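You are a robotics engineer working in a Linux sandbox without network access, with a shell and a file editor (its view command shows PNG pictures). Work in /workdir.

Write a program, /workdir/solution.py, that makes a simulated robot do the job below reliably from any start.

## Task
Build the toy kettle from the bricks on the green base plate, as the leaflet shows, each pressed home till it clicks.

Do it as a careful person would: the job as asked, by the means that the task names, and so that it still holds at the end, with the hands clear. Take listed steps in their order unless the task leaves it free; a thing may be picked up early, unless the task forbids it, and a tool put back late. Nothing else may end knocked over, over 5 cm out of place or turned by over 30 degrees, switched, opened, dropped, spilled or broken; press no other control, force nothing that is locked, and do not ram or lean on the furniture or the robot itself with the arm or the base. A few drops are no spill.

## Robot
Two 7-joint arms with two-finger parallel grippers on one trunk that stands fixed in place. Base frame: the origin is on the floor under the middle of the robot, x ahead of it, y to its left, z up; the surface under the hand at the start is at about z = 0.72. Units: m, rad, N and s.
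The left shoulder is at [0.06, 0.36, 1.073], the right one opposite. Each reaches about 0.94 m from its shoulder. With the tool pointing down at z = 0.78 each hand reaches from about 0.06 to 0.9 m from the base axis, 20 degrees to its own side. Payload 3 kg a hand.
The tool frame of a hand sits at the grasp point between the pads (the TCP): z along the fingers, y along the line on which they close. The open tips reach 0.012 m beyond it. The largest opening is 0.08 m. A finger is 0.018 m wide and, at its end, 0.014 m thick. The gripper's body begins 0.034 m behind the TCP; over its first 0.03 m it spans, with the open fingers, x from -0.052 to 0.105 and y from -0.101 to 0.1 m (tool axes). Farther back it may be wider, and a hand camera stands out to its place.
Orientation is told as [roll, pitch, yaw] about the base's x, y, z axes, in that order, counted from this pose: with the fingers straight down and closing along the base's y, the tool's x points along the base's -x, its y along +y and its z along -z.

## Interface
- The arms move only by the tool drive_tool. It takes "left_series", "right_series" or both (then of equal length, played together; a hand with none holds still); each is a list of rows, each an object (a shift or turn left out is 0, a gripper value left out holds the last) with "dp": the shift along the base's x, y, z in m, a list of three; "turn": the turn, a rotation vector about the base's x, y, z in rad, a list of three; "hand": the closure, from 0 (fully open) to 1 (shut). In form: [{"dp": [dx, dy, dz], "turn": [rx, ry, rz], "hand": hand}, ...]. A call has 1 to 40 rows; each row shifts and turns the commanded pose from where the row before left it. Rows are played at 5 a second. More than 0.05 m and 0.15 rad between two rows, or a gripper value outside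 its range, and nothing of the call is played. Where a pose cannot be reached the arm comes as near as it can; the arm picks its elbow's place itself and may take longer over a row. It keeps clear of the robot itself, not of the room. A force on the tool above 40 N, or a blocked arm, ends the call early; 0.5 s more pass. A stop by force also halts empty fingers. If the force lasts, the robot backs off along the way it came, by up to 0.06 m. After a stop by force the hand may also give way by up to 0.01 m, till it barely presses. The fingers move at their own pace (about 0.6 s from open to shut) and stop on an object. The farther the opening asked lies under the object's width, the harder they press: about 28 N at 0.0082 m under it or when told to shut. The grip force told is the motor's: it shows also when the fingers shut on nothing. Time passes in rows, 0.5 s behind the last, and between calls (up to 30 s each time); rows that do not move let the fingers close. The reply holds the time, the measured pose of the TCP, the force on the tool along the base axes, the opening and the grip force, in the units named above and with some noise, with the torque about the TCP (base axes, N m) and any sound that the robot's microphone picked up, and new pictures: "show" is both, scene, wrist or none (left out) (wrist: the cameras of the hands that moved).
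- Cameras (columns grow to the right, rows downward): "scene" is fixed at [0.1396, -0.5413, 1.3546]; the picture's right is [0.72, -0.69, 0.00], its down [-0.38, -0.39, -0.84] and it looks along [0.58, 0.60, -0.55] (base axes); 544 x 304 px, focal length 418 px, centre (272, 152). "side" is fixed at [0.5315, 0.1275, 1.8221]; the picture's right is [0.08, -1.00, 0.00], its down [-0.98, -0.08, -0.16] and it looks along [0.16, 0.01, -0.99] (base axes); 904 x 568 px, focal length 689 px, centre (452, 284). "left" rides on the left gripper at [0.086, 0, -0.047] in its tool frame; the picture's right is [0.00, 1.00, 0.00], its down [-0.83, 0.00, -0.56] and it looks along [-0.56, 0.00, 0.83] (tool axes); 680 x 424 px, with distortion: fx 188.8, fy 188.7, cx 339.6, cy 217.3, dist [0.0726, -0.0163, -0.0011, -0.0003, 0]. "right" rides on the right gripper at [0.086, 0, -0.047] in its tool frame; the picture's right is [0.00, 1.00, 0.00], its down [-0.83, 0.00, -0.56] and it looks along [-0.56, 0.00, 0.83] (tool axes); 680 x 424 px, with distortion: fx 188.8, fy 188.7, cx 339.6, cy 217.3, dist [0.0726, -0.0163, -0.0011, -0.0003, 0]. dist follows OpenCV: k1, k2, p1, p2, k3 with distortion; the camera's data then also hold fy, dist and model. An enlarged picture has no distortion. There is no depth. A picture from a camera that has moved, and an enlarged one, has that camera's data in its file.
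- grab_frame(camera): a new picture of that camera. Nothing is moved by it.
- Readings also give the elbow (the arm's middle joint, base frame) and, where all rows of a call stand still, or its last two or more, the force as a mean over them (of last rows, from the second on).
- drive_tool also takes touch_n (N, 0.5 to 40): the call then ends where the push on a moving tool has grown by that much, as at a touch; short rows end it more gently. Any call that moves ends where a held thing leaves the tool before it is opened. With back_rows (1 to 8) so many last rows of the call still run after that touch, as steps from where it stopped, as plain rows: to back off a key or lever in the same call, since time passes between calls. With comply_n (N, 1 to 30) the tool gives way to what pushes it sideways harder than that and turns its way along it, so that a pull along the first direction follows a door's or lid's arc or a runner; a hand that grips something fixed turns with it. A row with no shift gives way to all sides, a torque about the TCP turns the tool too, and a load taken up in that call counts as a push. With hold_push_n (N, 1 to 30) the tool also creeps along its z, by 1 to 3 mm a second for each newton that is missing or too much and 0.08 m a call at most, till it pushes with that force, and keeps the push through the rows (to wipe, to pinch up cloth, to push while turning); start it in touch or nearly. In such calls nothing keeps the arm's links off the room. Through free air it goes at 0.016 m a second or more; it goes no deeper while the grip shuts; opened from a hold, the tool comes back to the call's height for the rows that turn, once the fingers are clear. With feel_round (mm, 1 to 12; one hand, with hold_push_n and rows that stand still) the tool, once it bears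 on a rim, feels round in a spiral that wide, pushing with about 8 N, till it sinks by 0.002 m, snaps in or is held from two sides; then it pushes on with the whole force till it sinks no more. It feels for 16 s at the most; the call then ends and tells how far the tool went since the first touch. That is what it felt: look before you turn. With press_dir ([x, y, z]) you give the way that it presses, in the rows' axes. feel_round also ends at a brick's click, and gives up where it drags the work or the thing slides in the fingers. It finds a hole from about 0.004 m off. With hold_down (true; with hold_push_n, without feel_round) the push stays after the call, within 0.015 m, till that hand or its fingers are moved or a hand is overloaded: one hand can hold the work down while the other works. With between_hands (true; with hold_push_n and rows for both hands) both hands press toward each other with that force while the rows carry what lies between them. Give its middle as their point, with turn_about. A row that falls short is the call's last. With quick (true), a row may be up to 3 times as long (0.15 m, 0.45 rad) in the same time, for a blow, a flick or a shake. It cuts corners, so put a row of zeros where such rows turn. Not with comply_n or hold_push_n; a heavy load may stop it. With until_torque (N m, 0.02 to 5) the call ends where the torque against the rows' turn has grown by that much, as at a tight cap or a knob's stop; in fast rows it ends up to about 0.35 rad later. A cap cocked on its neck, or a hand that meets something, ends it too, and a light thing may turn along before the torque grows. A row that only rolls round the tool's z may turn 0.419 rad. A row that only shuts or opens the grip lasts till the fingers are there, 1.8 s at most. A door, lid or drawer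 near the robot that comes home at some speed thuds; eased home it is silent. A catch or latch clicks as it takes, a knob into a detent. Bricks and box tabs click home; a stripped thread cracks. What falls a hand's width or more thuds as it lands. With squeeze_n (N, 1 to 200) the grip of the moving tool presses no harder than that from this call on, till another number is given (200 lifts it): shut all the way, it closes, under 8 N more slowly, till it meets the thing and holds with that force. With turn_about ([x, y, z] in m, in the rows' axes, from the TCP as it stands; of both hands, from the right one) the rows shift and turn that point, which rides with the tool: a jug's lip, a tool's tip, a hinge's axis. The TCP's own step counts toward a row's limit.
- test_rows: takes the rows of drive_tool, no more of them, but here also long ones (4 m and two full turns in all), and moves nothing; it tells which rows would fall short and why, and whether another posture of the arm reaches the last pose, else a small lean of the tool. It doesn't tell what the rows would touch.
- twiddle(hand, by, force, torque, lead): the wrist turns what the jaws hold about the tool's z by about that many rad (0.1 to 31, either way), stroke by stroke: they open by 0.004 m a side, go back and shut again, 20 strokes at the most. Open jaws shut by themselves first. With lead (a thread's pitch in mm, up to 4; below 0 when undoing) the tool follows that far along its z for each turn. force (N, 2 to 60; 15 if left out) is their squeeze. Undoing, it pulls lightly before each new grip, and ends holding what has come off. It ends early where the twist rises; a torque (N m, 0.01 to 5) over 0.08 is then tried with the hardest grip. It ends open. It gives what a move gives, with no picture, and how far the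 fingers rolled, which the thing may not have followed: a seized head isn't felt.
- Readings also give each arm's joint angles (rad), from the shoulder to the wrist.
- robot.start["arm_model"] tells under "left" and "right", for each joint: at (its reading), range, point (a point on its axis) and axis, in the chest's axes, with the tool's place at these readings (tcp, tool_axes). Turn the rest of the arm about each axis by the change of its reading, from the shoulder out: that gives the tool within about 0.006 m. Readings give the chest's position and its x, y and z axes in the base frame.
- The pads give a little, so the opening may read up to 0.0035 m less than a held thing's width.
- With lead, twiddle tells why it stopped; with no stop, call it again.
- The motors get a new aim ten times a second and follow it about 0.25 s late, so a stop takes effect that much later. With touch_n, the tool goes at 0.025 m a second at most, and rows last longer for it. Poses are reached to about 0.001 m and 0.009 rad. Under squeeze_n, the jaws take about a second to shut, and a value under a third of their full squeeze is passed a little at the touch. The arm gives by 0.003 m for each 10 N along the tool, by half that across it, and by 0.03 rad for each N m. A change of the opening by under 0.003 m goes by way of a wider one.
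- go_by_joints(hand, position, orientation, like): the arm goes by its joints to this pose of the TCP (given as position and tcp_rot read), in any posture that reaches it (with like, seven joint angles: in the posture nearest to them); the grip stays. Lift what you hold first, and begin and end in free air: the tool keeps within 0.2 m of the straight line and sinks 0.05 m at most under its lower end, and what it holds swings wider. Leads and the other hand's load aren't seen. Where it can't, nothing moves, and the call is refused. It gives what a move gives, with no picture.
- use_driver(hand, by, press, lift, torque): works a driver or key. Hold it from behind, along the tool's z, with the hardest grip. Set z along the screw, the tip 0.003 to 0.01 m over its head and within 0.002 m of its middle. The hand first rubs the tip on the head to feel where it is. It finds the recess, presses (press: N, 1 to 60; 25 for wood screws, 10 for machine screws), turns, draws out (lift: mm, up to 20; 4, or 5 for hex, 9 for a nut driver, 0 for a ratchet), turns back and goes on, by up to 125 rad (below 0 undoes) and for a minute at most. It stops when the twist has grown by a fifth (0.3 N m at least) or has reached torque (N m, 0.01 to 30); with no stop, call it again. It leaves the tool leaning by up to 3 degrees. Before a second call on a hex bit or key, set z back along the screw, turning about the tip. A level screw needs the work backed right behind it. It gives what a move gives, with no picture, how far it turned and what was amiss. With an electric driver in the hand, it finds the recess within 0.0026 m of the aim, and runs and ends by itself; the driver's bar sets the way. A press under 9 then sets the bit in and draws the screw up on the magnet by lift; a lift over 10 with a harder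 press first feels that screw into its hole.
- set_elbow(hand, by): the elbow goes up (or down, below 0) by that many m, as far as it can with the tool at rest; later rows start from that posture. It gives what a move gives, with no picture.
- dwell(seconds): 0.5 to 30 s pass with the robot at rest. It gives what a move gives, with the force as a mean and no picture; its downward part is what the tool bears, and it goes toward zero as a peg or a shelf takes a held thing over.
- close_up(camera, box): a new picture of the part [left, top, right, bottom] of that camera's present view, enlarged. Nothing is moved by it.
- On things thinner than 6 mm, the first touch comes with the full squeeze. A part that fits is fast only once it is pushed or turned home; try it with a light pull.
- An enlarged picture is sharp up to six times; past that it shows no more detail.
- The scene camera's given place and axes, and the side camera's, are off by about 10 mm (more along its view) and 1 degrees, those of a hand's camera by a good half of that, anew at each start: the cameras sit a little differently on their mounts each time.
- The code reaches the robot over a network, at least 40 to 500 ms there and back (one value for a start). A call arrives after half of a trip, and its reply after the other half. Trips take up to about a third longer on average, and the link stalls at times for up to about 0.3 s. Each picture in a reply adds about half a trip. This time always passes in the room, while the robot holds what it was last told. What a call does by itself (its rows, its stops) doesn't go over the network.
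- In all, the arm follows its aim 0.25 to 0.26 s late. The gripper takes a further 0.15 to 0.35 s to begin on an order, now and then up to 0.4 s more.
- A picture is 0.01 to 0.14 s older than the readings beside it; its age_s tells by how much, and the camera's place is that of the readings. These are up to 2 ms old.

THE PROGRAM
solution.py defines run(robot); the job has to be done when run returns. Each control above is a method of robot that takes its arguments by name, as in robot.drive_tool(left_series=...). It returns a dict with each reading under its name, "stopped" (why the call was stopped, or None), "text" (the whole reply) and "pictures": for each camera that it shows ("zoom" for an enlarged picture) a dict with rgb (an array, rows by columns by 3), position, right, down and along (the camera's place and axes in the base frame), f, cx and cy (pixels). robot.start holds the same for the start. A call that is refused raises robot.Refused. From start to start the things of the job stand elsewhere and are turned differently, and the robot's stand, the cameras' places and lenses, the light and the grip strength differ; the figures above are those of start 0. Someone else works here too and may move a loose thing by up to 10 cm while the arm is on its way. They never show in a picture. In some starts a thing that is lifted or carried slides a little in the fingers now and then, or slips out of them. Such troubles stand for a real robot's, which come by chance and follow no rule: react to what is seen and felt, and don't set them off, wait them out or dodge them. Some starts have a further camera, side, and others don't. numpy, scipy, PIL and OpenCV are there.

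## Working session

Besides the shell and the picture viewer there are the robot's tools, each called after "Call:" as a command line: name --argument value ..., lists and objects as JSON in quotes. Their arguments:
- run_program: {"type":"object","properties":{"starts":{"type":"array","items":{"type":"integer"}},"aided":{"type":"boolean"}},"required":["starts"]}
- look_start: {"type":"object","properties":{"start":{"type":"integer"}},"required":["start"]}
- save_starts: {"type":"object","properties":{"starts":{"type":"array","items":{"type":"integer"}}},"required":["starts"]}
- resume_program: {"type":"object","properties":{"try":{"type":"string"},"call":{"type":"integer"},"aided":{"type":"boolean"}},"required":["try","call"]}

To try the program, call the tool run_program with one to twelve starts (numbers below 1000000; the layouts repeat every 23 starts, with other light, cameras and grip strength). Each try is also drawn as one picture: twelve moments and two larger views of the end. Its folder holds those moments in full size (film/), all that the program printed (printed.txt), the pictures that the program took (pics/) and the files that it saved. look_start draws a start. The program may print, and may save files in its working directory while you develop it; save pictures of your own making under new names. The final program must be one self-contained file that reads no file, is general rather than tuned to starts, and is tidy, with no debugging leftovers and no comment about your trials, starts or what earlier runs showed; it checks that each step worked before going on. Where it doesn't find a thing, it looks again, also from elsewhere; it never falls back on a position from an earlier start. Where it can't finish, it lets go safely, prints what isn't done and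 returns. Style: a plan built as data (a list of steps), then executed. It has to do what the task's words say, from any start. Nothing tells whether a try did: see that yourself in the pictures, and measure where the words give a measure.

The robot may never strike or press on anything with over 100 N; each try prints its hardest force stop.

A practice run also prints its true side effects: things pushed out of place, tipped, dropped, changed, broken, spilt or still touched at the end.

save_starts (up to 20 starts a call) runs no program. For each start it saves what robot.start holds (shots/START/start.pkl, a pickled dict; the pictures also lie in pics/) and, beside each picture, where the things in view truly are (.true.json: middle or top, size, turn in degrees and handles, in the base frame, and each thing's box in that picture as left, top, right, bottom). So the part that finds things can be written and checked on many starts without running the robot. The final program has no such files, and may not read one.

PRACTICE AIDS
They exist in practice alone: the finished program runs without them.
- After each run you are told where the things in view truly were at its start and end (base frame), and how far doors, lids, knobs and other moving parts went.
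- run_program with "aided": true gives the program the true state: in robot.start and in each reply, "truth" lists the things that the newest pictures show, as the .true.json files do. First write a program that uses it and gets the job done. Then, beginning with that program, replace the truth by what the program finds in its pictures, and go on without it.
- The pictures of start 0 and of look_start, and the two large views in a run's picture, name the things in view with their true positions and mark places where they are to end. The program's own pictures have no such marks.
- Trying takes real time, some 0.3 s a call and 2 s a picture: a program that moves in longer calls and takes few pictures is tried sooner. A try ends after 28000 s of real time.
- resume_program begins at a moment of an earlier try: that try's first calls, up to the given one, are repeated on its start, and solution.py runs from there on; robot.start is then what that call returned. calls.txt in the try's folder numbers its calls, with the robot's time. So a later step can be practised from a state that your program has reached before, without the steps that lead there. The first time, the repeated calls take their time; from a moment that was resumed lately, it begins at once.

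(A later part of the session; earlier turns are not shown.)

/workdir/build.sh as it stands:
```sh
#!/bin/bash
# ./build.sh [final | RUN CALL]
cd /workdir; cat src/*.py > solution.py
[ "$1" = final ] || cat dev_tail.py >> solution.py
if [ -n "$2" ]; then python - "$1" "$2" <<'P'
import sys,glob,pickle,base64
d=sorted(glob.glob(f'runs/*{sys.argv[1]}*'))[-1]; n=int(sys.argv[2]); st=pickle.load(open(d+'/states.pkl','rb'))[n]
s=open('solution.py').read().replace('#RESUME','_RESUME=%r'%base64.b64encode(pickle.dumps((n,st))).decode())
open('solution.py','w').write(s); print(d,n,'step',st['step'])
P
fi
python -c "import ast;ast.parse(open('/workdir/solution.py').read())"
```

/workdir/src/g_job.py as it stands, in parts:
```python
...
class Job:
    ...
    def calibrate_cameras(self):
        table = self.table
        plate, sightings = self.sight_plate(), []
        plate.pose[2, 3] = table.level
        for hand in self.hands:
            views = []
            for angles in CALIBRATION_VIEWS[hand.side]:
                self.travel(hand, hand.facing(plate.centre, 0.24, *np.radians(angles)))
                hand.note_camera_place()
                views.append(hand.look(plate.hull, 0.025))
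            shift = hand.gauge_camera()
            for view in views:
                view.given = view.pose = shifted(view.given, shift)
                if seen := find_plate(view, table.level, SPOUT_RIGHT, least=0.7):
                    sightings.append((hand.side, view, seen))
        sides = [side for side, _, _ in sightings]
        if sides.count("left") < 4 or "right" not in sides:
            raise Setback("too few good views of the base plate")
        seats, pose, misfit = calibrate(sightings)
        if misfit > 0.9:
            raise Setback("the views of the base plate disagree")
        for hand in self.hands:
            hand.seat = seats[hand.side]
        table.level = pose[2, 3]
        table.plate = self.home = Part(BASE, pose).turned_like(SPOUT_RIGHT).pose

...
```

```bash
cd /workdir && cat src/e_planning.py
```

```text
# ---------------------------------------------------------------------------- the gripper and its reach

DOWN = np.diag([-1.0, 1.0, -1.0])
TIP, PAD, FINGER, WIDEST = 0.0124, 0.0092, 0.015, 0.08
UPPER_ARM, FOREARM, FOREARM_KINK, WRIST_OFFSET, FLANGE = 0.3266, 0.3928, 0.211, 0.088, 0.207
ROLL_MIDDLE, ROLL_RANGE, LEAST_BEND = np.radians(-45), np.radians(152), -0.4
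WRIST_ROOM, ELBOW_ROOM = 0.16, 0.02     # how far they may go out beyond the shoulder; the forearm has to clear the room
ELBOW_LEAN, ELBOW_PLAY, ELBOW_TUCK = -0.3, 0.17, 0.1
HAND_BOXES = np.array([((-0.020, -0.102, -0.046), (0.020, 0.102, -0.034)),
                       ((-0.031, -0.104, -0.100), (0.031, 0.104, -0.044)),
                       ((-0.054, -0.030, -0.095), (0.000, 0.030, -0.044)),
                       ((0.000, -0.018, -0.095), (0.112, 0.018, -0.038)),
                       ((-0.055, -0.055, -0.300), (0.055, 0.055, -0.095))])


def tool_pose(position, yaw, pitch=0.0, roll=0.0):
    """The camera looks along the yaw; a pitch points the fingers back, under the camera."""
    return frame(position, rot_z(yaw) @ rot([0, pitch, 0]) @ rot([roll, 0, 0]) @ DOWN)


def finger_boxes(opening):
    inner = opening / 2
    boxes = np.array([((-PAD, inner, -0.008), (PAD, inner + FINGER, TIP)),
                      ((-0.010, inner, -0.016), (0.010, inner + 0.020, -0.008)),
                      ((-0.011, inner, -0.034), (0.011, inner + 0.026, -0.016))])
    return np.vstack([boxes, np.sort(boxes * [1, -1, 1], axis=1)])


def box_gap(pose, boxes, points):
    """The least distance, up to 0.05 m, between some points and boxes given by two corners."""
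    local = apply(inverse(pose), points)
    local = local[np.all((local > boxes.min(axis=(0, 1)) - 0.05) & (local < boxes.max(axis=(0, 1)) + 0.05), axis=1)]
    outside = np.maximum(np.maximum(boxes[:, 0] - local[:, None], local[:, None] - boxes[:, 1]), 0)
    return np.sqrt(np.min(np.sum(outside ** 2, axis=2), initial=0.05 ** 2))


def gripper_gap(tool, opening, points):
    return box_gap(tool, np.vstack([finger_boxes(opening), HAND_BOXES]), points)


def lowest(pose, boxes):
    up = pose[2, :3]
    return pose[2, 3] + np.minimum(boxes[:, 0] * up, boxes[:, 1] * up).sum(axis=1).min()


def swing_and_yaw(tool):
    axis = np.cross(-UP, tool[:3, 2])
    swing = unit(axis) * np.arcsin(min(np.linalg.norm(axis), 1.0))
    return swing, heading(rot(-swing) @ tool[:3, :3] @ DOWN)


@dataclass(eq=False)
class Arm:
    side: str
    shoulder: np.ndarray

    @property
    def sign(self):
        return 1 if self.side == "left" else -1

    def outward(self, point):
        return unit((point - self.shoulder) * [1, 1, 0])

    def distance(self, point):
        return np.linalg.norm((point - self.shoulder)[:2])

    def posture(self, tool):
        """The reach that is left over at a pose, and the wrist's roll from the middle of its range."""
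        fingers = tool[:3, 2]
        flange = tool[:3, 3] - FLANGE * fingers - self.shoulder
        across = flange - flange @ fingers * fingers
        spare = UPPER_ARM + FOREARM - np.hypot(flange @ fingers, np.linalg.norm(across) - WRIST_OFFSET)
        roll = np.arctan2(across @ tool[:3, 1], across @ tool[:3, 0]) + np.pi
        return spare, wrap(self.sign * roll - ROLL_MIDDLE)

    def wrist(self, tool):
        """Where the forearm ends, counted from the shoulder."""
        fingers = tool[:3, 2]
        flange = tool[:3, 3] - FLANGE * fingers - self.shoulder
        return flange - WRIST_OFFSET * unit(flange - flange @ fingers * fingers)

    def added_lean(self, tool):
        """How far the wrist's roll and the tool's tilt lean the elbow away from the trunk."""
        left = np.cross(UP, self.outward(tool[:3, 3] - FLANGE * tool[:3, 2]))
        return -0.11 * self.posture(tool)[1] - 0.7 * self.sign * tool[:3, 2] @ left

    def elbow_lean(self, tool, elbow):
        """How far the elbow would lean away from the trunk with the tool upright and its roll in the middle."""
        line = unit(tool[:3, 3] - FLANGE * tool[:3, 2] - self.shoulder)
        left = unit(np.cross(UP, line))
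        lean = np.arctan2(self.sign * (elbow - self.shoulder) @ left, (elbow - self.shoulder) @ np.cross(line, left))
        return lean - self.added_lean(tool)

    def elbow_out(self, tool, lean=ELBOW_LEAN + ELBOW_PLAY):
        """How far out beyond the shoulder an elbow with that lean stands at a pose."""
        wrist = self.wrist(tool)
        span = np.linalg.norm(wrist)
        along = min((UPPER_ARM ** 2 + span ** 2 - FOREARM ** 2) / (2 * span), UPPER_ARM)
        aside = np.sqrt(UPPER_ARM ** 2 - along ** 2) * np.sin(lean + self.added_lean(tool))
        return self.sign * along * wrist[1] / span + aside * unit(wrist[:2])[0]

    def bend(self, tool):
        """How far the wrist bends the fingers down from the forearm's line, with the elbow up."""
        fingers, wrist = tool[:3, 2], self.wrist(tool)
        span = np.linalg.norm(wrist)
        corner = np.arccos(min((FOREARM ** 2 + span ** 2 - UPPER_ARM ** 2) / (2 * FOREARM * span), 1.0))
        forearm = np.arcsin(wrist[2] / span) - corner - FOREARM_KINK
        return forearm + np.pi / 2 - np.arctan2(fingers @ unit(wrist * [1, 1, 0]), -fingers[2])

    def sideways(self, tool):
        """How far the wrist is out beyond the shoulder; a steep outward tilt swings the elbow out further."""
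        tilt = -self.sign * tool[1, 2]
        return self.sign * (tool[1, 3] - self.shoulder[1]) + FLANGE * tilt + 0.45 * max(tilt - 0.3, 0.0)

    def reaches(self, tool, spare=0.006):
        left_over, roll = self.posture(tool)
        return (left_over > spare and abs(roll) < ROLL_RANGE and self.sideways(tool) < WRIST_ROOM
                and (tool[2, 2] < -0.99 or self.bend(tool) > LEAST_BEND))

    def between(self, start, goal, stride, turn):
        """Poses on the straight way to a goal, turning the way round that the wrist allows."""
        (swing, yaw), (goal_swing, goal_yaw) = swing_and_yaw(start), swing_and_yaw(goal)
        first, last = self.outward(start[:3, 3]), self.outward(goal[:3, 3])
        rolled = self.sign * (self.posture(goal)[1] - self.posture(start)[1]) + np.arcsin(np.cross(first, last)[2])
        spin = rolled + wrap(goal_yaw - yaw - rolled)
        shift = goal[:3, 3] - start[:3, 3]
        count = max(np.linalg.norm(shift) / stride, (abs(spin) + np.linalg.norm(goal_swing - swing)) / turn)
        shares = np.linspace(0, 1, max(int(np.ceil(count - 1e-6)), 1) + 1)[1:]
        return [frame(start[:3, 3] + s * shift, rot(swing + s * (goal_swing - swing)) @ rot_z(yaw + s * spin) @ DOWN)
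                for s in shares]


# ---------------------------------------------------------------------------- planning

SIDE_ROOM = 0.005
HAND_ROOM = 0.16
BUILDING_SPARE = 0.016
EASY_SPARE = 0.028
DEEPEST_GRIP = 0.034
FAR_OUT = 0.8       # the distance from a shoulder beyond which an upright hand does not reach
RAKE_SLOPE = np.radians(8)
RELEASE_PITCHES = np.radians(np.arange(-46, 77, 2))


class Setback(Exception):
    """Something went other than planned; the step may be tried again."""


@dataclass(frozen=True, eq=False)
class Grip:
    """A way to take a part: the tool's pose in the part's frame before and after the fingers close."""
    before: np.ndarray
    after: np.ndarray
    width: float
    opening: float
    cost: float = 0.0


@dataclass(eq=False)
class Stroke:
    """A way to draw in a far part with a long brick, the rake: the tool's pose at the start, and its shift."""
    arm: Arm
    rake: Part
    grip: Grip
    part: Part
    tool: np.ndarray
    shift: np.ndarray


def leaflet_points(pose, above=0.0):
    """Points on the leaflet's sheet and on the sides of its stand."""
    across, up = np.linspace(-0.5, 0.5, 43) * LEAFLET_WIDTH, np.arange(above, LEAFLET_LENGTH + 0.005, 0.01)
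    sheet = [[x, 0, 0] + v * LEAFLET_RISE for x, v in product(across, up)]
    sides = [[x, y, v * LEAFLET_RISE[2]] for x, v in product(across[[0, -1]], up)
             for y in np.arange(v * LEAFLET_RISE[1], LEAFLET_DEPTH, 0.012)]
    return apply(pose, np.vstack([sheet, sides]))


@cache
def carrying_grips(shape, face=UPRIGHT, stray=False):
    """The ways to take a part that lies on some face only to lay it elsewhere, the plainest first."""
    lying, size = shape.lying(face)
    half, height = size[:2] / 2, size[2]
    long, thin = max(half) > 2 * PITCH, height < 0.012
    pitches = (-46, -26, -20) * (face != UPRIGHT) + (-12, 0, 12, 20, 28, 36, 44)
    skews = (0,) if long or height > DEEPEST_GRIP else (0, -15, 15, -28, 28)
    rolls = (0,) if thin or height > DEEPEST_GRIP else (0, -10, 10, -18, 18)
    lifts = [lift for lift in (0, 0.002, 0.006, 0.01) if lift < height - 0.008] if stray else (0,)
    grips = []
    for quarter in range(4):
        along, width = half[quarter % 2], 2 * half[1 - quarter % 2]
        room = max(along - 0.006 - 0.006 * long, 0.0)
        slides = np.linspace(-room, room, 7 if long else 3 if room > 0.005 else 1)
        on_toe = shape.sloped and abs((shape.lies[face].T @ rot_z(quarter * np.pi / 2))[0, 1]) > 0.5
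        for slide, pitch, skew, roll in product(slides, pitches, skews, rolls):
            tilts, turn = np.radians([pitch, roll]), np.radians(skew)
            extent = width * np.cos(turn) + 2 * along * abs(np.sin(turn)) + height * abs(np.sin(tilts[1]))
            opening = extent + 2 * SIDE_ROOM
            yaws = quarter * np.pi / 2 + np.array([turn, 0])
            poses = [tool_pose(rot_z(yaw) @ [slide, 0, 0], yaw, *tilts) for yaw in yaws]
            if opening > WIDEST or (roll and skew) or (on_toe and (roll or face >= ON_STUDS)):
                continue
            tips = max(0.0015 if thin or on_toe or roll else 0.003, height - DEEPEST_GRIP + 0.004)
            rise = tips - lowest(poses[0], finger_boxes(opening))
            cost = abs(pitch) / 12 + abs(skew) / 9 + abs(roll) / 3 + 1.5 * abs(slide) / max(along, 0.01) + 2 * on_toe
            for lift in lifts[:2 if on_toe or roll else None]:
                before, after = (inverse(lying) @ shifted(pose, (rise + lift) * UP) for pose in poses)
                if box_gap(after, HAND_BOXES, shape.skin) > 0.002:
                    grips.append(Grip(before, after, width, opening, cost + 100 * lift))
    return sorted(grips, key=lambda grip: grip.cost)


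@cache
def raking_grips(shape):
    """The grips at either end of a long brick with the fingers slanting along it."""
    upright = (grip for grip in carrying_grips(shape) if abs(grip.after[1, 1]) > 0.999)
    return sorted(upright, key=lambda grip: grip.after[0, 3] * grip.after[0, 2])[:4]


def turns_left(shape, face):
    """How many quarter turns in the fingers it takes to right a part that lies on a face."""
    return np.array([0, 1 + shape.long, 1 + shape.long, 1, 1, 2, 2], float)[face]


@cache
def righting_pitch(shape, hold):
    """(cost, pitch) at which a tool with these axes in a part lets it go, so that it falls on a better face."""
    ups = np.array([tool_pose((0, 0, 0), 0, pitch)[2, :3] for pitch in RELEASE_PITCHES]) @ np.reshape(hold, (3, 3)).T
    arms, rolled = shape.hull - shape.points[shape.types == BODY].mean(axis=0), ups
    for _ in range(150):
        pivots = arms[np.argmin(rolled @ arms.T, axis=1)]
        rolled = unit(rolled + 0.02 * unit(np.cross(rolled, np.cross(pivots, rolled))))
    faces = np.argmax(rolled @ shape.lies[:, 2].T, axis=1)
    askew, rests = (np.arccos(np.clip(np.sum(up * shape.lies[faces, 2], axis=1), -1, 1)) for up in (ups, rolled))
    steep = np.maximum(np.abs(RELEASE_PITCHES - 0.21) - 0.56, 0.0)
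    costs = 15 * gaussian_filter1d(np.where(rests < 0.2, turns_left(shape, faces), 2.5), 3) + 6 * askew + 8 * steep
    return costs.min(), RELEASE_PITCHES[costs.argmin()]


def releases(part, hold, width):
    """(cost, pose over the origin) to let go a part that has the tool at hold: tilted to right it, or as it lies."""
    shape = part.shape
    options = [(15 * turns_left(shape, part.face), frame(axes=shape.lies[part.face]))]
    if part.face != UPRIGHT:
        cost, pitch = righting_pitch(shape, tuple(hold[:3, :3].round(3).flat))
        options.insert(0, (cost, tool_pose((0, 0, 0), 0, pitch) @ inverse(hold)))
    for cost, pose in options:
        posed, tool = Part(shape, pose), pose @ hold
        bottom = posed.hull[:, 2].min()
        floor = min(bottom, lowest(tool, finger_boxes(width)), lowest(tool, HAND_BOXES) - 0.009)
        yield cost + 100 * (bottom - floor), shifted(pose, -np.r_[posed.centre[:2], floor])


@dataclass
class Table:
    """What is known of the table, and the plans that follow from it."""
    builder: Arm
    helper: Arm
    level: float = 0.72
    edge: float = None
    plate: np.ndarray = None
    leaflet: np.ndarray = None
    fixed: np.ndarray = field(default_factory=lambda: np.zeros((0, 3)))
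    loose: list = field(default_factory=list)
    built: list = field(default_factory=list)
    doubted: list = field(default_factory=list)         # parts seen from afar that a close look did not bear out
    tried: Counter = field(default_factory=Counter)     # how often each grip has been used on a stray part
    extra_spare: float = 0.0

    @property
    def wanted(self):
        return [brick for brick in KETTLE if brick not in self.built]

    @property
    def missing(self):
        """The shapes of which fewer are known than are wanted."""
        return list(Counter(brick.shape for brick in self.wanted) - Counter(part.shape for part in self.loose))

    @property
    def model(self):
        return [] if self.plate is None else model(self.plate, self.built)

    @property
    def arms(self):
        return self.builder, self.helper

    def use_of(self, part):
        return next(brick for brick in self.wanted if brick.shape is part.shape)

    def forget_strays(self):
        self.loose = [part for part in self.loose if not part.stray]

    def obstacles(self, without=None, standing=None):
        parts = self.loose + (standing or self.model)
        return np.vstack([self.fixed, *(part.skin for part in parts if part is not without)])

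    def free(self, arm, tool, opening, obstacles, gap=0.003):
        return (arm.reaches(tool) and lowest(tool, HAND_BOXES) > self.level + 0.008
                and gripper_gap(tool, opening, obstacles) > gap)

    def can_lay(self, arm, tool, width, obstacles):
        return (arm.reaches(tool, 0.015) and tool[:3, 2] @ arm.outward(tool[:3, 3]) > -0.05
                and arm.sideways(tool) < WRIST_ROOM - 0.04 and arm.sign * tool[1, 2] > -0.55
                and arm.elbow_out(tool) < ELBOW_ROOM and self.free(arm, tool, width + 2 * SIDE_ROOM, obstacles, 0.008))

    def working_place(self):
        """Where the plate has to lie for the building hand to reach all that is still to be set."""
        def spare(plate):
            tools = (brick.on(plate).pose @ tool_pose([brick.grip, 0, brick.tips + TIP], 0) for brick in self.wanted)
            return min((self.builder.posture(tool)[0] for tool in tools), default=1.0)
< truncated lines 311-327 >
...shape = brick.on(plate).pose, brick.shape
        width = 2 * shape.half[1]
        slides = (0, -PITCH, PITCH) if shape.long else (0,)
        for slide, flipped in product(slides, (False, True)):
            tool = tool_pose([brick.grip + slide, 0, brick.tips + TIP], np.pi * (brick.turned != flipped))
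            if self.builder.reaches(place @ tool):
                yield Grip(tool, tool, width, width + 2 * SIDE_ROOM, flipped + 2 * bool(slide))

    def direct_pick(self, brick, parts, plate, gap=0.003):
        """The best (part, grip) by which the building hand takes one of these parts for a brick."""
        standing = model(plate, KETTLE[:KETTLE.index(brick)])
        options = []
        for part in (part for part in parts if part.shape is brick.shape and part.pose[2, 2] > 0.996):
            obstacles = self.obstacles(part, standing)
            for grip, turn in product(self.building_grips(brick, plate), range(part.shape.symmetry)):
                tool = frame(axes=rot_z(2 * np.pi * turn / part.shape.symmetry)) @ grip.before
                if self.free(self.builder, part.pose @ tool, grip.opening, obstacles, gap):
                    roll = self.builder.posture(part.pose @ tool)[1]
                    swing = angle_between(part.pose @ tool, brick.on(plate).pose @ grip.after)
                    cost = grip.cost + 0.1 * abs(roll) + part.stray * (swing - 1)
                    options.append((cost, part, replace(grip, before=tool)))
        return min(options, key=lambda option: option[0])[1:] if options else None

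    def awkward(self):
        """The (part, brick) pairs whose part has to be laid elsewhere before it can be used."""
        plate, way = self.working_place(), self.plate_way()
        unused, unserved = list(self.loose), []
        for brick in self.wanted:
            due = brick is self.wanted[0]
            clear = [part for part in unused if footprint_gap(part, way) > 0.008 and (due or not part.stray)]
            pick = self.direct_pick(brick, clear, plate, 0.003 if due else 0.0045)
            if pick:
                unused.remove(pick[0])
            else:
                unserved.append(brick)
        pairs = []
        for part in sorted(unused, key=lambda part: -part.centre[2] if part.stray else part.pose[0, 3]):
            brick = next((brick for brick in unserved if brick.shape is part.shape), None)
            if brick:
                unserved.remove(brick)
                pairs.append((part, brick))
        return pairs

    def places_for(self, part):
        """Free poses on the table for a part, the nearest and roomiest first."""
        others = [other for other in self.loose if other is not part] + [Part(BASE, self.plate), *self.plate_way()]
        points = np.vstack([self.fixed[self.fixed[:, 2] < self.level + 0.03], *(other.skin for other in others)])
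        nearest = cKDTree(points[:, :2])
        spots = np.array(list(product(self.edge + np.arange(0.024, 0.24, 0.012), np.arange(-0.3, 0.49, 0.015))))
        outline = part.shape.skin[part.shape.skin[:, 2] == 0][::2]
        places = []
        for yaw in np.arange(0, 2 * np.pi, np.radians(22.5)):
            rims = spots[:, None] + (outline @ rot_z(yaw).T)[:, :2]
            gaps = nearest.query(rims, distance_upper_bound=0.045)[0].min(axis=1)
            from_edge = rims[..., 0].min(axis=1) - self.edge
            fits = (gaps > 0.012) & (from_edge > 0.006)
            costs = (np.linalg.norm(spots - part.pose[:2, 3], axis=1) + 0.02 * abs(wrap(yaw - heading(part.pose)))
                     + 8 * np.maximum(0.032 - gaps, 0) + 4 * np.maximum(0.025 - from_edge, 0))
            places += [(cost, spot, yaw) for cost, spot in zip(costs[fits], spots[fits])]
        for _, spot, yaw in sorted(places, key=lambda place: place[0]):
            yield frame([*spot, self.level], rot_z(yaw))

    def next_relay(self):
        """(part, arm, grip, place) for the next part that has to be laid elsewhere and can be, or None."""
        awkward = self.awkward()
        for part, brick in awkward:
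            if relay := self.relay(part, brick):
                return part, *relay
        return next((self.clearing(part, brick) for part, brick in awkward if brick is self.wanted[0]), None)

    def clearing(self, part, brick):
        """(neighbour, arm, grip, place) to move a neighbour that keeps the hands from a part, or None."""
        distances = {other: np.linalg.norm(other.centre - part.centre) for other in self.loose if other is not part}
        near = sorted((other for other in distances if distances[other] < HAND_ROOM), key=distances.get)
        for count in range(1, len(near) + 1):
            if replace(self, loose=[other for other in self.loose if other not in near[:count]]).relay(part, brick):
                for other in near[:count][::-1]:
                    if relay := self.relay(other, self.use_of(other), away_from=part):
                        return other, *relay
        return None

    def relay(self, part, brick, away_from=None, stroke=None):
        """(arm, grip, place) to lay a part where it serves for a brick (and a stroke), or at least nearer to that."""
        if part.stray:
            return self.rescue(part)
        obstacles = self.obstacles(part)
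        takes = []
        for arm in self.arms:
            grips = (grip for grip in carrying_grips(part.shape)
                     if self.free(arm, part.pose @ grip.before, grip.opening, obstacles))
            takes += [(arm, grip) for grip in islice(grips, 3)]
        takes.sort(key=lambda take: take[1].cost + 0.5 * (take[0] is self.helper))
        takes = [take for take in takes if take[1].cost < takes[0][1].cost + 2.6]
        plate = self.working_place()
        plain = [grip for grip in carrying_grips(part.shape) if grip.cost == 0]
        handy = any(arm is self.builder and grip.cost == 0 for arm, grip in takes)
        halfway = None
        for place in self.places_for(part) if takes else ():
            if (self.builder.posture(place @ plain[0].before)[0] < 0.02
                    or (away_from and np.linalg.norm(place[:3, 3] - away_from.centre) < HAND_ROOM + 0.01)
                    or (stroke and not self.can_take_rake(stroke, place, 0.007))):
                continue
            for arm, grip in takes:
                tool = place @ grip.after
                if self.can_lay(arm, tool, grip.width, obstacles):
                    laid = Part(part.shape, place)
                    after = replace(self, loose=[laid if other is part else other for other in self.loose])
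                    if after.direct_pick(brick, [laid], plate, 0.007):
                        return arm, grip, place
                    retakes = (self.free(self.builder, place @ way.before, way.opening, obstacles, 0.008)
                               for way in plain)
                    if not (halfway or handy) and any(retakes):
                        halfway = arm, grip, place
                    break
        return halfway

    def rescue(self, part):
        """(arm, grip, place) to take a stray part from where it lies and stand it on the open table."""
        obstacles, up = self.obstacles(part), part.top_side
        takes = []
        for grip in carrying_grips(part.shape, part.face, True):
            tool = part.pose @ grip.before
            arms = [arm for arm in self.arms if arm.reaches(tool)]
            if arms and tool[2, 2] < -0.6 and lowest(tool, finger_boxes(grip.opening)) > self.level and all(
                    self.free(arms[0], shifted(tool, step * up), grip.opening, obstacles, gap)
                    for step, gap in ((0, 0.001), (0.002, 0.002), (0.012, 0.002), (0.024, 0.002))):
                tight = 1 - ramp(gripper_gap(shifted(tool, 0.003 * up), grip.opening, obstacles), 0.002, 0.005)
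                effort = grip.cost + 2 * self.tried[grip] + 3 * tight
                takes += [(effort + cost + 0.5 * (arm is self.helper), arm, grip, pose)
                          for (cost, pose), arm in product(releases(part, grip.after, grip.width), arms)]
        places = [place for place in self.places_for(part) if place[0, 3] > self.edge + 0.05
                  and self.builder.posture(place @ tool_pose([0, 0, TIP], 0))[0] > 0.03] if takes else []
        places.sort(key=lambda place: part.face != UPRIGHT and abs(place[1, 3]) > 0.26)
        hopeless = set()
        for _, arm, grip, pose in sorted(takes, key=lambda take: take[0]):
            tool = pose @ grip.after
            if (arm, *tool[2, :2].round(2)) not in hopeless:
                hopeless.add((arm, *tool[2, :2].round(2)))
                for place in places:
                    if self.can_lay(arm, place @ tool, grip.width, obstacles):
                        return arm, grip, place @ pose
        return None

    def stroke(self, arm, rake, grip, part):
        """The rake's far end on top of a part and the longest shift inward that there is room for, or None."""
        obstacles = self.obstacles(rake)
        others = [other for other in self.loose + self.model if other not in (part, rake)]
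        top = part.hull[part.hull[:, 2] > part.hull[:, 2].max() - 0.002]
        far_end = frame([-rake.shape.half[0], 0, 0], rot_z(np.pi * (grip.after[0, 3] > 0)))
        longest = max(arm.distance(part.centre) - FAR_OUT - 0.02, 0.06)
        for length, turn in product(longest - np.array([0.0, 0.02, 0.04]), (0.0, 0.25, -0.25, 0.5, -0.5)):
            way = rot_z(turn) @ arm.outward(part.centre)
            edge = top.mean(axis=0) + (np.ptp(top @ way) / 2 + 0.008) * way
            pose = frame(edge, rot_z(np.arctan2(way[1], way[0])) @ rot([0, RAKE_SLOPE, 0])) @ far_end
            tool, shifts = pose @ grip.after, np.linspace(0, -length, 6)[:, None] * way
            if (box_gap(pose, rake.shape.box[None], self.fixed) > 0.004
                    and all(self.can_lay(arm, shifted(tool, shift), grip.width, obstacles) for shift in shifts)
                    and all(footprint_gap(Part(part.shape, shifted(part.pose, shift)), others) > 0.003
                            for shift in shifts[1:])):
                return Stroke(arm, rake, grip, part, tool, shifts[-1])
        return None

    def strokes(self):
        """The ways to draw in a part that lies too far out for both hands."""
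        far = [part for part, _ in self.awkward() if all(arm.distance(part.centre) > FAR_OUT for arm in self.arms)]
        rakes = [part for part in self.loose if part.shape.long and not part.stray and part not in far]
        return filter(None, (self.stroke(arm, rake, grip, part) for part, rake, arm in product(far, rakes, self.arms)
                             for grip in raking_grips(rake.shape)))

    def can_take_rake(self, stroke, pose, gap=0.003):
        return self.free(stroke.arm, pose @ stroke.grip.before, stroke.grip.opening, self.obstacles(stroke.rake), gap)

    def next_stroke(self):
        return next((stroke for stroke in self.strokes() if self.can_take_rake(stroke, stroke.rake.pose)), None)

    def rake_relay(self):
        """(part, arm, grip, place) to lay a long brick so that it can be taken as a rake, or None."""
        for stroke in self.strokes():
            if relay := self.relay(stroke.rake, self.use_of(stroke.rake), stroke=stroke):
                return stroke.rake, *relay
        return None

    def parking(self, arm, tool, held, opening):
        """The nearest place at which a held part can be laid down."""
        obstacles = self.obstacles()
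        load, hold = Part(held.shape, tool @ held.pose), inverse(held.pose)
        for (_, pose), place in product(releases(load, hold, opening), self.places_for(load)):
            if self.can_lay(arm, place @ pose @ hold, opening, obstacles):
                return place @ pose
        raise Setback(f"there is no room to lay the {held.shape.name} down")

    def sliding_touch(self, shift):
        """(tool pose, opening) with both fingertips on the model, from which it can be slid by a shift."""
        points = np.vstack([part.hull for part in self.model])
        obstacles = self.obstacles()
        options = []
        for x, y, yaw, opening in product(np.arange(-2, 3) * PITCH, np.arange(-4, 5) * PITCH / 2,
                                          (np.pi / 2, -np.pi / 2), (0.066, 0.034, 0.0)):
            tool = self.plate @ tool_pose([x, y, 0], yaw)
            local = apply(inverse(tool), points)
            tops = [points[(np.abs(local[:, 0]) < PAD - 0.002)
                           & (np.abs(side * local[:, 1] - (opening + FINGER) / 2) < FINGER / 2 - 0.002), 2]
                    for side in (1, -1)]
            heights = [top.max(initial=0.0) for top in tops]
            tool[2, 3] = heights[0] + TIP
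            if (min(heights) > 0 and np.ptp(heights) < 0.001 and self.builder.reaches(shifted(tool, shift), 0.01)
                    and self.builder.reaches(tool, 0.01)
                    and self.free(self.builder, shifted(tool, 0.004 * UP), opening, obstacles)):
                sideways = abs(np.cross(tool[:3, 3] - self.plate[:3, 3], unit(shift))[2])
                options.append((2 * sideways + np.hypot(x, y) - opening / 2, tool, opening))
        return min(options, key=lambda option: option[0])[1:] if options else None

    def route(self, arm, start, goal, opening, held=None):
        """Waypoints over everything to a goal, as low as that allows."""
        obstacles = self.obstacles()

        def clear(tool):
            load = tool @ held.pose if held else None
            return (arm.posture(tool)[0] > 0 and gripper_gap(tool, opening, obstacles) > 0.008
                    and (not held or box_gap(load, held.shape.box[None], obstacles) > 0.012))

        def underside(tool):
            low = lowest(tool, np.vstack([finger_boxes(opening), HAND_BOXES]))
            return min(low, lowest(tool @ held.pose, held.shape.box[None])) if held else low

        for height in self.level + np.arange(0.033, 0.35, 0.008):
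            first, last = (shifted(tool, UP * max(height - underside(tool), 0)) for tool in (start, goal))
            turn_last, turn_first = frame(last[:3, 3], first[:3, :3]), frame(first[:3, 3], last[:3, :3])
            drawn_in = shifted(turn_first, -0.08 * arm.outward(first[:3, 3]))
            for way in ([first, last], [first, turn_last, last], [first, turn_first, last], [first, drawn_in, last]):
                if all(arm.reaches(tool, 0) for tool in way[1:-1]) and all(
                        clear(tool) and underside(tool) > self.level + 0.03
                        for a, b in zip(way, way[1:]) for tool in [a, *arm.between(a, b, 0.012, 0.12)]):
                    return way + [goal]
        raise Setback("no free way for the hand")


def footprint_gap(part, others):
    """How far a part on the table stays from the ground that others cover."""
    return min((box_gap(other.pose, other.shape.box[None], part.skin) for other in others), default=1.0)
```

```bash
cd /workdir && sed -i 's/if misfit > 0.9:/if misfit > 1.6:/' src/g_job.py && for s in 5 19 22; do echo == $s; grep -v -E "^ *[0-9.]+ #[0-9]+ +(\.|look|inspect|->|measure_model|PRINT model|SNAP|tuck)" runs/036_start$s/log.txt | cut -c1-170 | head -50; done
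```

```text
== 5
   0.0 #0 calibrate_cameras
   0.0 #0  sight_plate
  46.1 #22 locate_leaflet
 106.9 #71 search_fallen 0
 145.3 #86  STRAY white two-by-two brick v44..47 22s None []
 192.4 #103 search_fallen 1
 192.4 #103 take left <red two-by-eig [748.67 360.   719.66] 103.7 q0.84> <grip c4.9 [-51.8    0.    18.31] sw[ -0. -44.   0.] y180 o42>
 229.7 #113 PRINT Pushed red sloped brick to [1.   0.31] r0.946
 245.4 #121 lay left [629.   390.   719.66] 90.0
 263.9 #128 search_fallen 0
 263.9 #128 search_fallen 1
 263.9 #128 take right <red two-by-six [ 670.6  -205.08  719.66] 123.9 q0.77> <grip c0.0 [ 0.   0.  15.4] sw[ 0. -0.  0.] y0 o42>
 282.4 #134 lay right [ 641.   -150.    719.66] 112.5
 292.6 #140 search_fallen 0
 292.6 #140 search_fallen 1
 292.6 #140 take left <blue arch bric [710.44 -17.01 719.66] 107.6 q0.89> <grip c0.0 [ 0.   0.  15.4] sw[ 0. -0.  0.] y90 o74>
 314.5 #148 lay left [713.   -45.   719.66] 112.5
 324.7 #154 search_fallen 0
 324.7 #154 search_fallen 1
 324.7 #154 take right <white two-by-t [ 821.26 -144.74  719.66] 12.5 q0.62> <grip c0.9 [-9.8  0.  15.4] sw[ 0. -0.  0.] y0 o42>
 335.7 #157 PRINT Setback while trying to bring the parts and the plate within reach: the white two-by-two brick is not where it was
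 335.7 #157 recover
 339.2 #159  refind_model
 381.5 #195 search_fallen 0
 416.0 #209  STRAY white two-by-two brick v105..108 22s None []
 458.9 #218  STRAY white two-by-two brick v109..112 22s [ 911.56 -160.47  730.5 ] face 0 tilt 1 q0.74 e108 []
 458.9 #218 search_fallen 1
 458.9 #218 take right <white two-by-t [ 911.65 -160.52  718.8 ] 21.5 q0.74> <grip c3.9 [-9.8   0.   18.44] sw[ -0. -36.   0.] y180 o42>
 503.1 #226 lay right [653.    75.   719.66] 22.5
 515.1 #232 search_fallen 0
 515.1 #232 search_fallen 1
 515.1 #232 take left <red sloped bri [854.38 297.52 719.66] 109.1 q0.83> <grip c1.0 [ 0.    0.   17.04] sw[ 0. 12. -0.] y180 o42>
 534.3 #238 lay left [809.   300.   719.66] 112.5
 544.2 #244 search_fallen 0
 544.2 #244 search_fallen 1
 544.2 #244 slide_plate [757.55 118.16 719.66] -86.2
 558.9 #250  refind_model
 562.9 #253 search_fallen 0
 562.9 #253 search_fallen 1
 562.9 #253 rake_in [<red two-by-eig [628.91 391.44 719.66] 90.1 q0.95> <grip c4.9 [-51.8    0.    18.31] sw[ -0. -44.   0.] y180 o42> <red sloped bri [967.53 318.12 719.
 562.9 #253  take left <red two-by-eig [628.91 391.44 719.66] 90.1 q0.95> <grip c4.9 [-51.8    0.    18.31] sw[ -0. -44.   0.] y180 o42>
 603.5 #268  lay left [629.   390.   719.66] 90.0
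 620.6 #275 search_fallen 0
 620.6 #275 search_fallen 1
 620.6 #275 take left <red sloped bri [880.87 300.2  719.66] -114.5 q0.69> <grip c3.0 [ 0.    0.   15.54] sw[12. -0.  0.] y90 o42>
 636.2 #282 lay left [773.   360.   719.66] -112.5
 646.6 #288 search_fallen 0
 646.6 #288 search_fallen 1
 646.6 #288 build <red two-by-six c1>
 646.6 #288  search_fallen 0
== 19
   0.0 #0 calibrate_cameras
   0.0 #0  sight_plate
  42.9 #22 locate_leaflet
  99.1 #64 search_fallen 0
  99.1 #64 search_fallen 1
  99.1 #64 take right <red two-by-six [ 760.57 -288.58  720.63] 109.4 q0.89> <grip c4.8 [35.8   0.   18.31] sw[ 0. 44. -0.] y0 o42>
 117.2 #70 PRINT Setback while trying to push: the part slipped out of the fingers
 117.2 #70 recover
 120.1 #72  refind_model
 129.3 #76 take left <red two-by-eig [753.89 306.04 720.63] 93.4 q0.83> <grip c4.9 [-51.8    0.    18.31] sw[ -0. -44.   0.] y180 o42>
 155.6 #85 PRINT Pushed red sloped brick to [0.99 0.42] r0.931
 169.1 #91 lay left [736.   480.   720.63] 45.0
 195.9 #101 search_fallen 0
 195.9 #101 search_fallen 1
 195.9 #101 take right <red two-by-six [ 730.01 -182.35  720.63] 119.4 q0.91> <grip c0.0 [ 0.   0.  15.4] sw[ 0. -0.  0.] y0 o42>
 211.7 #107 lay right [ 652.   -135.    720.63] 112.5
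 221.8 #113 search_fallen 0
 221.8 #113 search_fallen 1
 221.8 #113 take right <blue arch bric [768.86 -90.83 720.63] 76.8 q0.82> <grip c0.0 [ 0.   0.  15.4] sw[ 0. -0.  0.] y0 o42>
 231.3 #118 lay right [628.   -15.   720.63] 90.0
 241.7 #124 search_fallen 0
 241.7 #124 search_fallen 1
 241.7 #124 take right <white two-by-t [ 864.99 -116.13  720.63] -3.5 q0.73> <grip c2.3 [ 0.    0.   18.27] sw[ -0. -28.   0.] y180 o42>
 253.2 #129 lay right [628.    75.   720.63] 0.0
 257.6 #130 PRINT Setback while trying to bring the parts and the plate within reach: the part slipped out of the fingers
 257.6 #130 recover
 260.6 #132  refind_model
 277.8 #141 search_fallen 0
 277.8 #141 search_fallen 1
 277.8 #141 slide_plate [729.   108.02 720.63] -59.7
 294.4 #148  refind_model
 298.3 #151 search_fallen 0
 298.3 #151 search_fallen 1
 298.3 #151 rake_in [<red two-by-eig [736.65 481.19 720.63] 45.5 q0.94> <grip c4.9 [-51.8    0.    18.31] sw[ -0. -44.   0.] y180 o42> <red sloped bri [987.48 419.24 720.
 298.3 #151  take left <red two-by-eig [736.65 481.19 720.63] 45.5 q0.94> <grip c4.9 [-51.8    0.    18.31] sw[ -0. -44.   0.] y180 o42>
 337.1 #165  lay left [736.   480.   720.63] 45.0
 355.8 #172 search_fallen 0
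 355.8 #172 search_fallen 1
 355.8 #172 take left <red sloped bri [883.45 385.48 720.63] -88.4 q0.75> <grip c3.0 [ 0.    0.   15.54] sw[12. -0.  0.] y90 o42>
 363.2 #174 PRINT Setback while trying to bring the parts and the plate within reach: the red sloped brick lies otherwise than it seemed
 363.2 #174 recover
 367.1 #176  refind_model
 373.2 #181 search_fallen 0
 373.2 #181 search_fallen 1
 373.2 #181 take left <red sloped bri [889.64 386.63 720.63] -84.3 q0.86> <grip c3.9 [-0.   -9.8  15.54] sw[12. -0.  0.] y90 o42>
 384.7 #186 lay left [808.   435.   720.63] -67.5
 394.5 #192 search_fallen 0
 394.5 #192 search_fallen 1
 394.5 #192 take left <red sloped bri [809.07 435.57 720.63] -66.1 q0.83> <grip c0.9 [ 9.8  0.  15.4] sw[ 0. -0.  0.] y0 o42>
 405.4 #197 lay left [808.   435.   720.63] -67.5
== 22
   0.0 #0 calibrate_cameras
   0.0 #0  sight_plate
  45.2 #24 locate_leaflet
  76.0 #49 search_fallen 0
  76.0 #49 search_fallen 1
  76.0 #49 take left <red two-by-eig [760.96 368.91 720.41] 90.0 q0.88> <grip c4.9 [-51.8    0.    18.31] sw[ -0. -44.   0.] y180 o42>
  89.3 #52 PRINT Setback while trying to push: the red two-by-eight brick is not where it was
  89.3 #52 recover
  93.3 #54  refind_model
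  96.4 #57 PRINT Not pushed
 101.3 #60 search_fallen 0
 101.3 #60 search_fallen 1
 101.3 #60 take right <yellow two-by- [ 708.1  -157.18  720.41] 22.2 q0.85> <grip c0.0 [ 0.   0.  13.9] sw[ 0. -0.  0.] y0 o42>
 115.1 #66 lay right [ 664.   -120.    720.41] 22.5
 125.9 #72 search_fallen 0
 125.9 #72 search_fallen 1
 125.9 #72 take right <blue arch bric [745.78 -86.04 720.41] 75.1 q0.89> <grip c0.0 [ 0.   0.  15.4] sw[ 0. -0.  0.] y0 o42>
 136.8 #77 lay right [712.   -45.   720.41] 0.0
 148.0 #83 search_fallen 0
 148.0 #83 search_fallen 1
 148.0 #83 take right <red two-by-six [ 765.46 -267.77  720.41] 118.6 q0.85> <grip c0.0 [ 0.   0.  15.4] sw[ 0. -0.  0.] y0 o42>
 159.1 #88 lay right [ 604.   -180.    720.41] 90.0
 170.2 #94 search_fallen 0
 170.2 #94 search_fallen 1
 170.2 #94 take left <red sloped bri [842.47 240.69 720.41] 96.8 q0.83> <grip c0.9 [ 9.8  0.  15.4] sw[ 0. -0.  0.] y0 o42>
 185.6 #100 lay left [808.   240.   720.41] 90.0
 195.1 #106 search_fallen 0
 195.1 #106 search_fallen 1
 195.1 #106 take right <white two-by-t [ 847.75 -111.12  720.41] 69.7 q0.68> <grip c1.7 [ 0.   0.  17.8] sw[-20.   0.   0.] y90 o42>
 212.6 #112 lay right [664.    30.   720.41] 67.5
 223.8 #118 search_fallen 0
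 223.8 #118 search_fallen 1
 223.8 #118 rake_in [<red two-by-six [ 603.6  -182.31  720.41] 90.2 q0.89> <grip c4.8 [35.8   0.   18.31] sw[ 0. 44. -0.] y0 o42> <red sloped bri [934.41 381.42 720.41] -
 223.8 #118  take left <red two-by-six [ 603.6  -182.31  720.41] 90.2 q0.89> <grip c4.8 [35.8   0.   18.31] sw[ 0. 44. -0.] y0 o42>
 275.9 #134  lay left [628.   435.   720.41] -90.0
 292.2 #141 search_fallen 0
 292.2 #141 search_fallen 1
 292.2 #141 take left <red sloped bri [882.47 351.38 720.41] -110.4 q0.87> <grip c3.0 [ 0.    0.   15.54] sw[12. -0.  0.] y90 o42>
 303.5 #146 lay left [808.   315.   720.41] -112.5
 314.2 #152 search_fallen 0
 314.2 #152 search_fallen 1
 314.2 #152 build <red two-by-six c1>
 314.2 #152  search_fallen 0
 314.2 #152  search_fallen 1
 314.2 #152  take left <red two-by-six [627.98 434.59 720.41] -89.8 q0.98> <grip c0.0 [ 0.   0.  19.4] sw[ 0. -0.  0.] y0 o42>
 327.8 #159  seat <red two-by-six c1>
 332.3 #161   fit red two-by q0.93 [-0.33  0.54 -0.08]
 332.3 #161   fit red two-by q0.94 [-0.28  0.43 -0.14]
 334.6 #163   aim_at <red two-by-six [746.87 110.22 726.81] -65.6 q0.00>
 334.6 #164    fit red two-by q0.95 [-0.05 -0.02  0.01]
```

```bash
cd /workdir && ./build.sh final && cp solution.py tmp/final_v8.py && ./build.sh && grep -n "^_PUSH=\|^_ONLY=\|^_TUMBLE=\|_DROP=0" solution.py | cut -c1-80; cp -r src src_v8
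```

```text
2310:_seen=[]; _OFF=0; _ENG=False; _DROP=0; _dropped=[]; _rng=[]; _truth=[None]
2325:_TUMBLE=0
2344:_PUSH=0
2371:_ONLY=0
```

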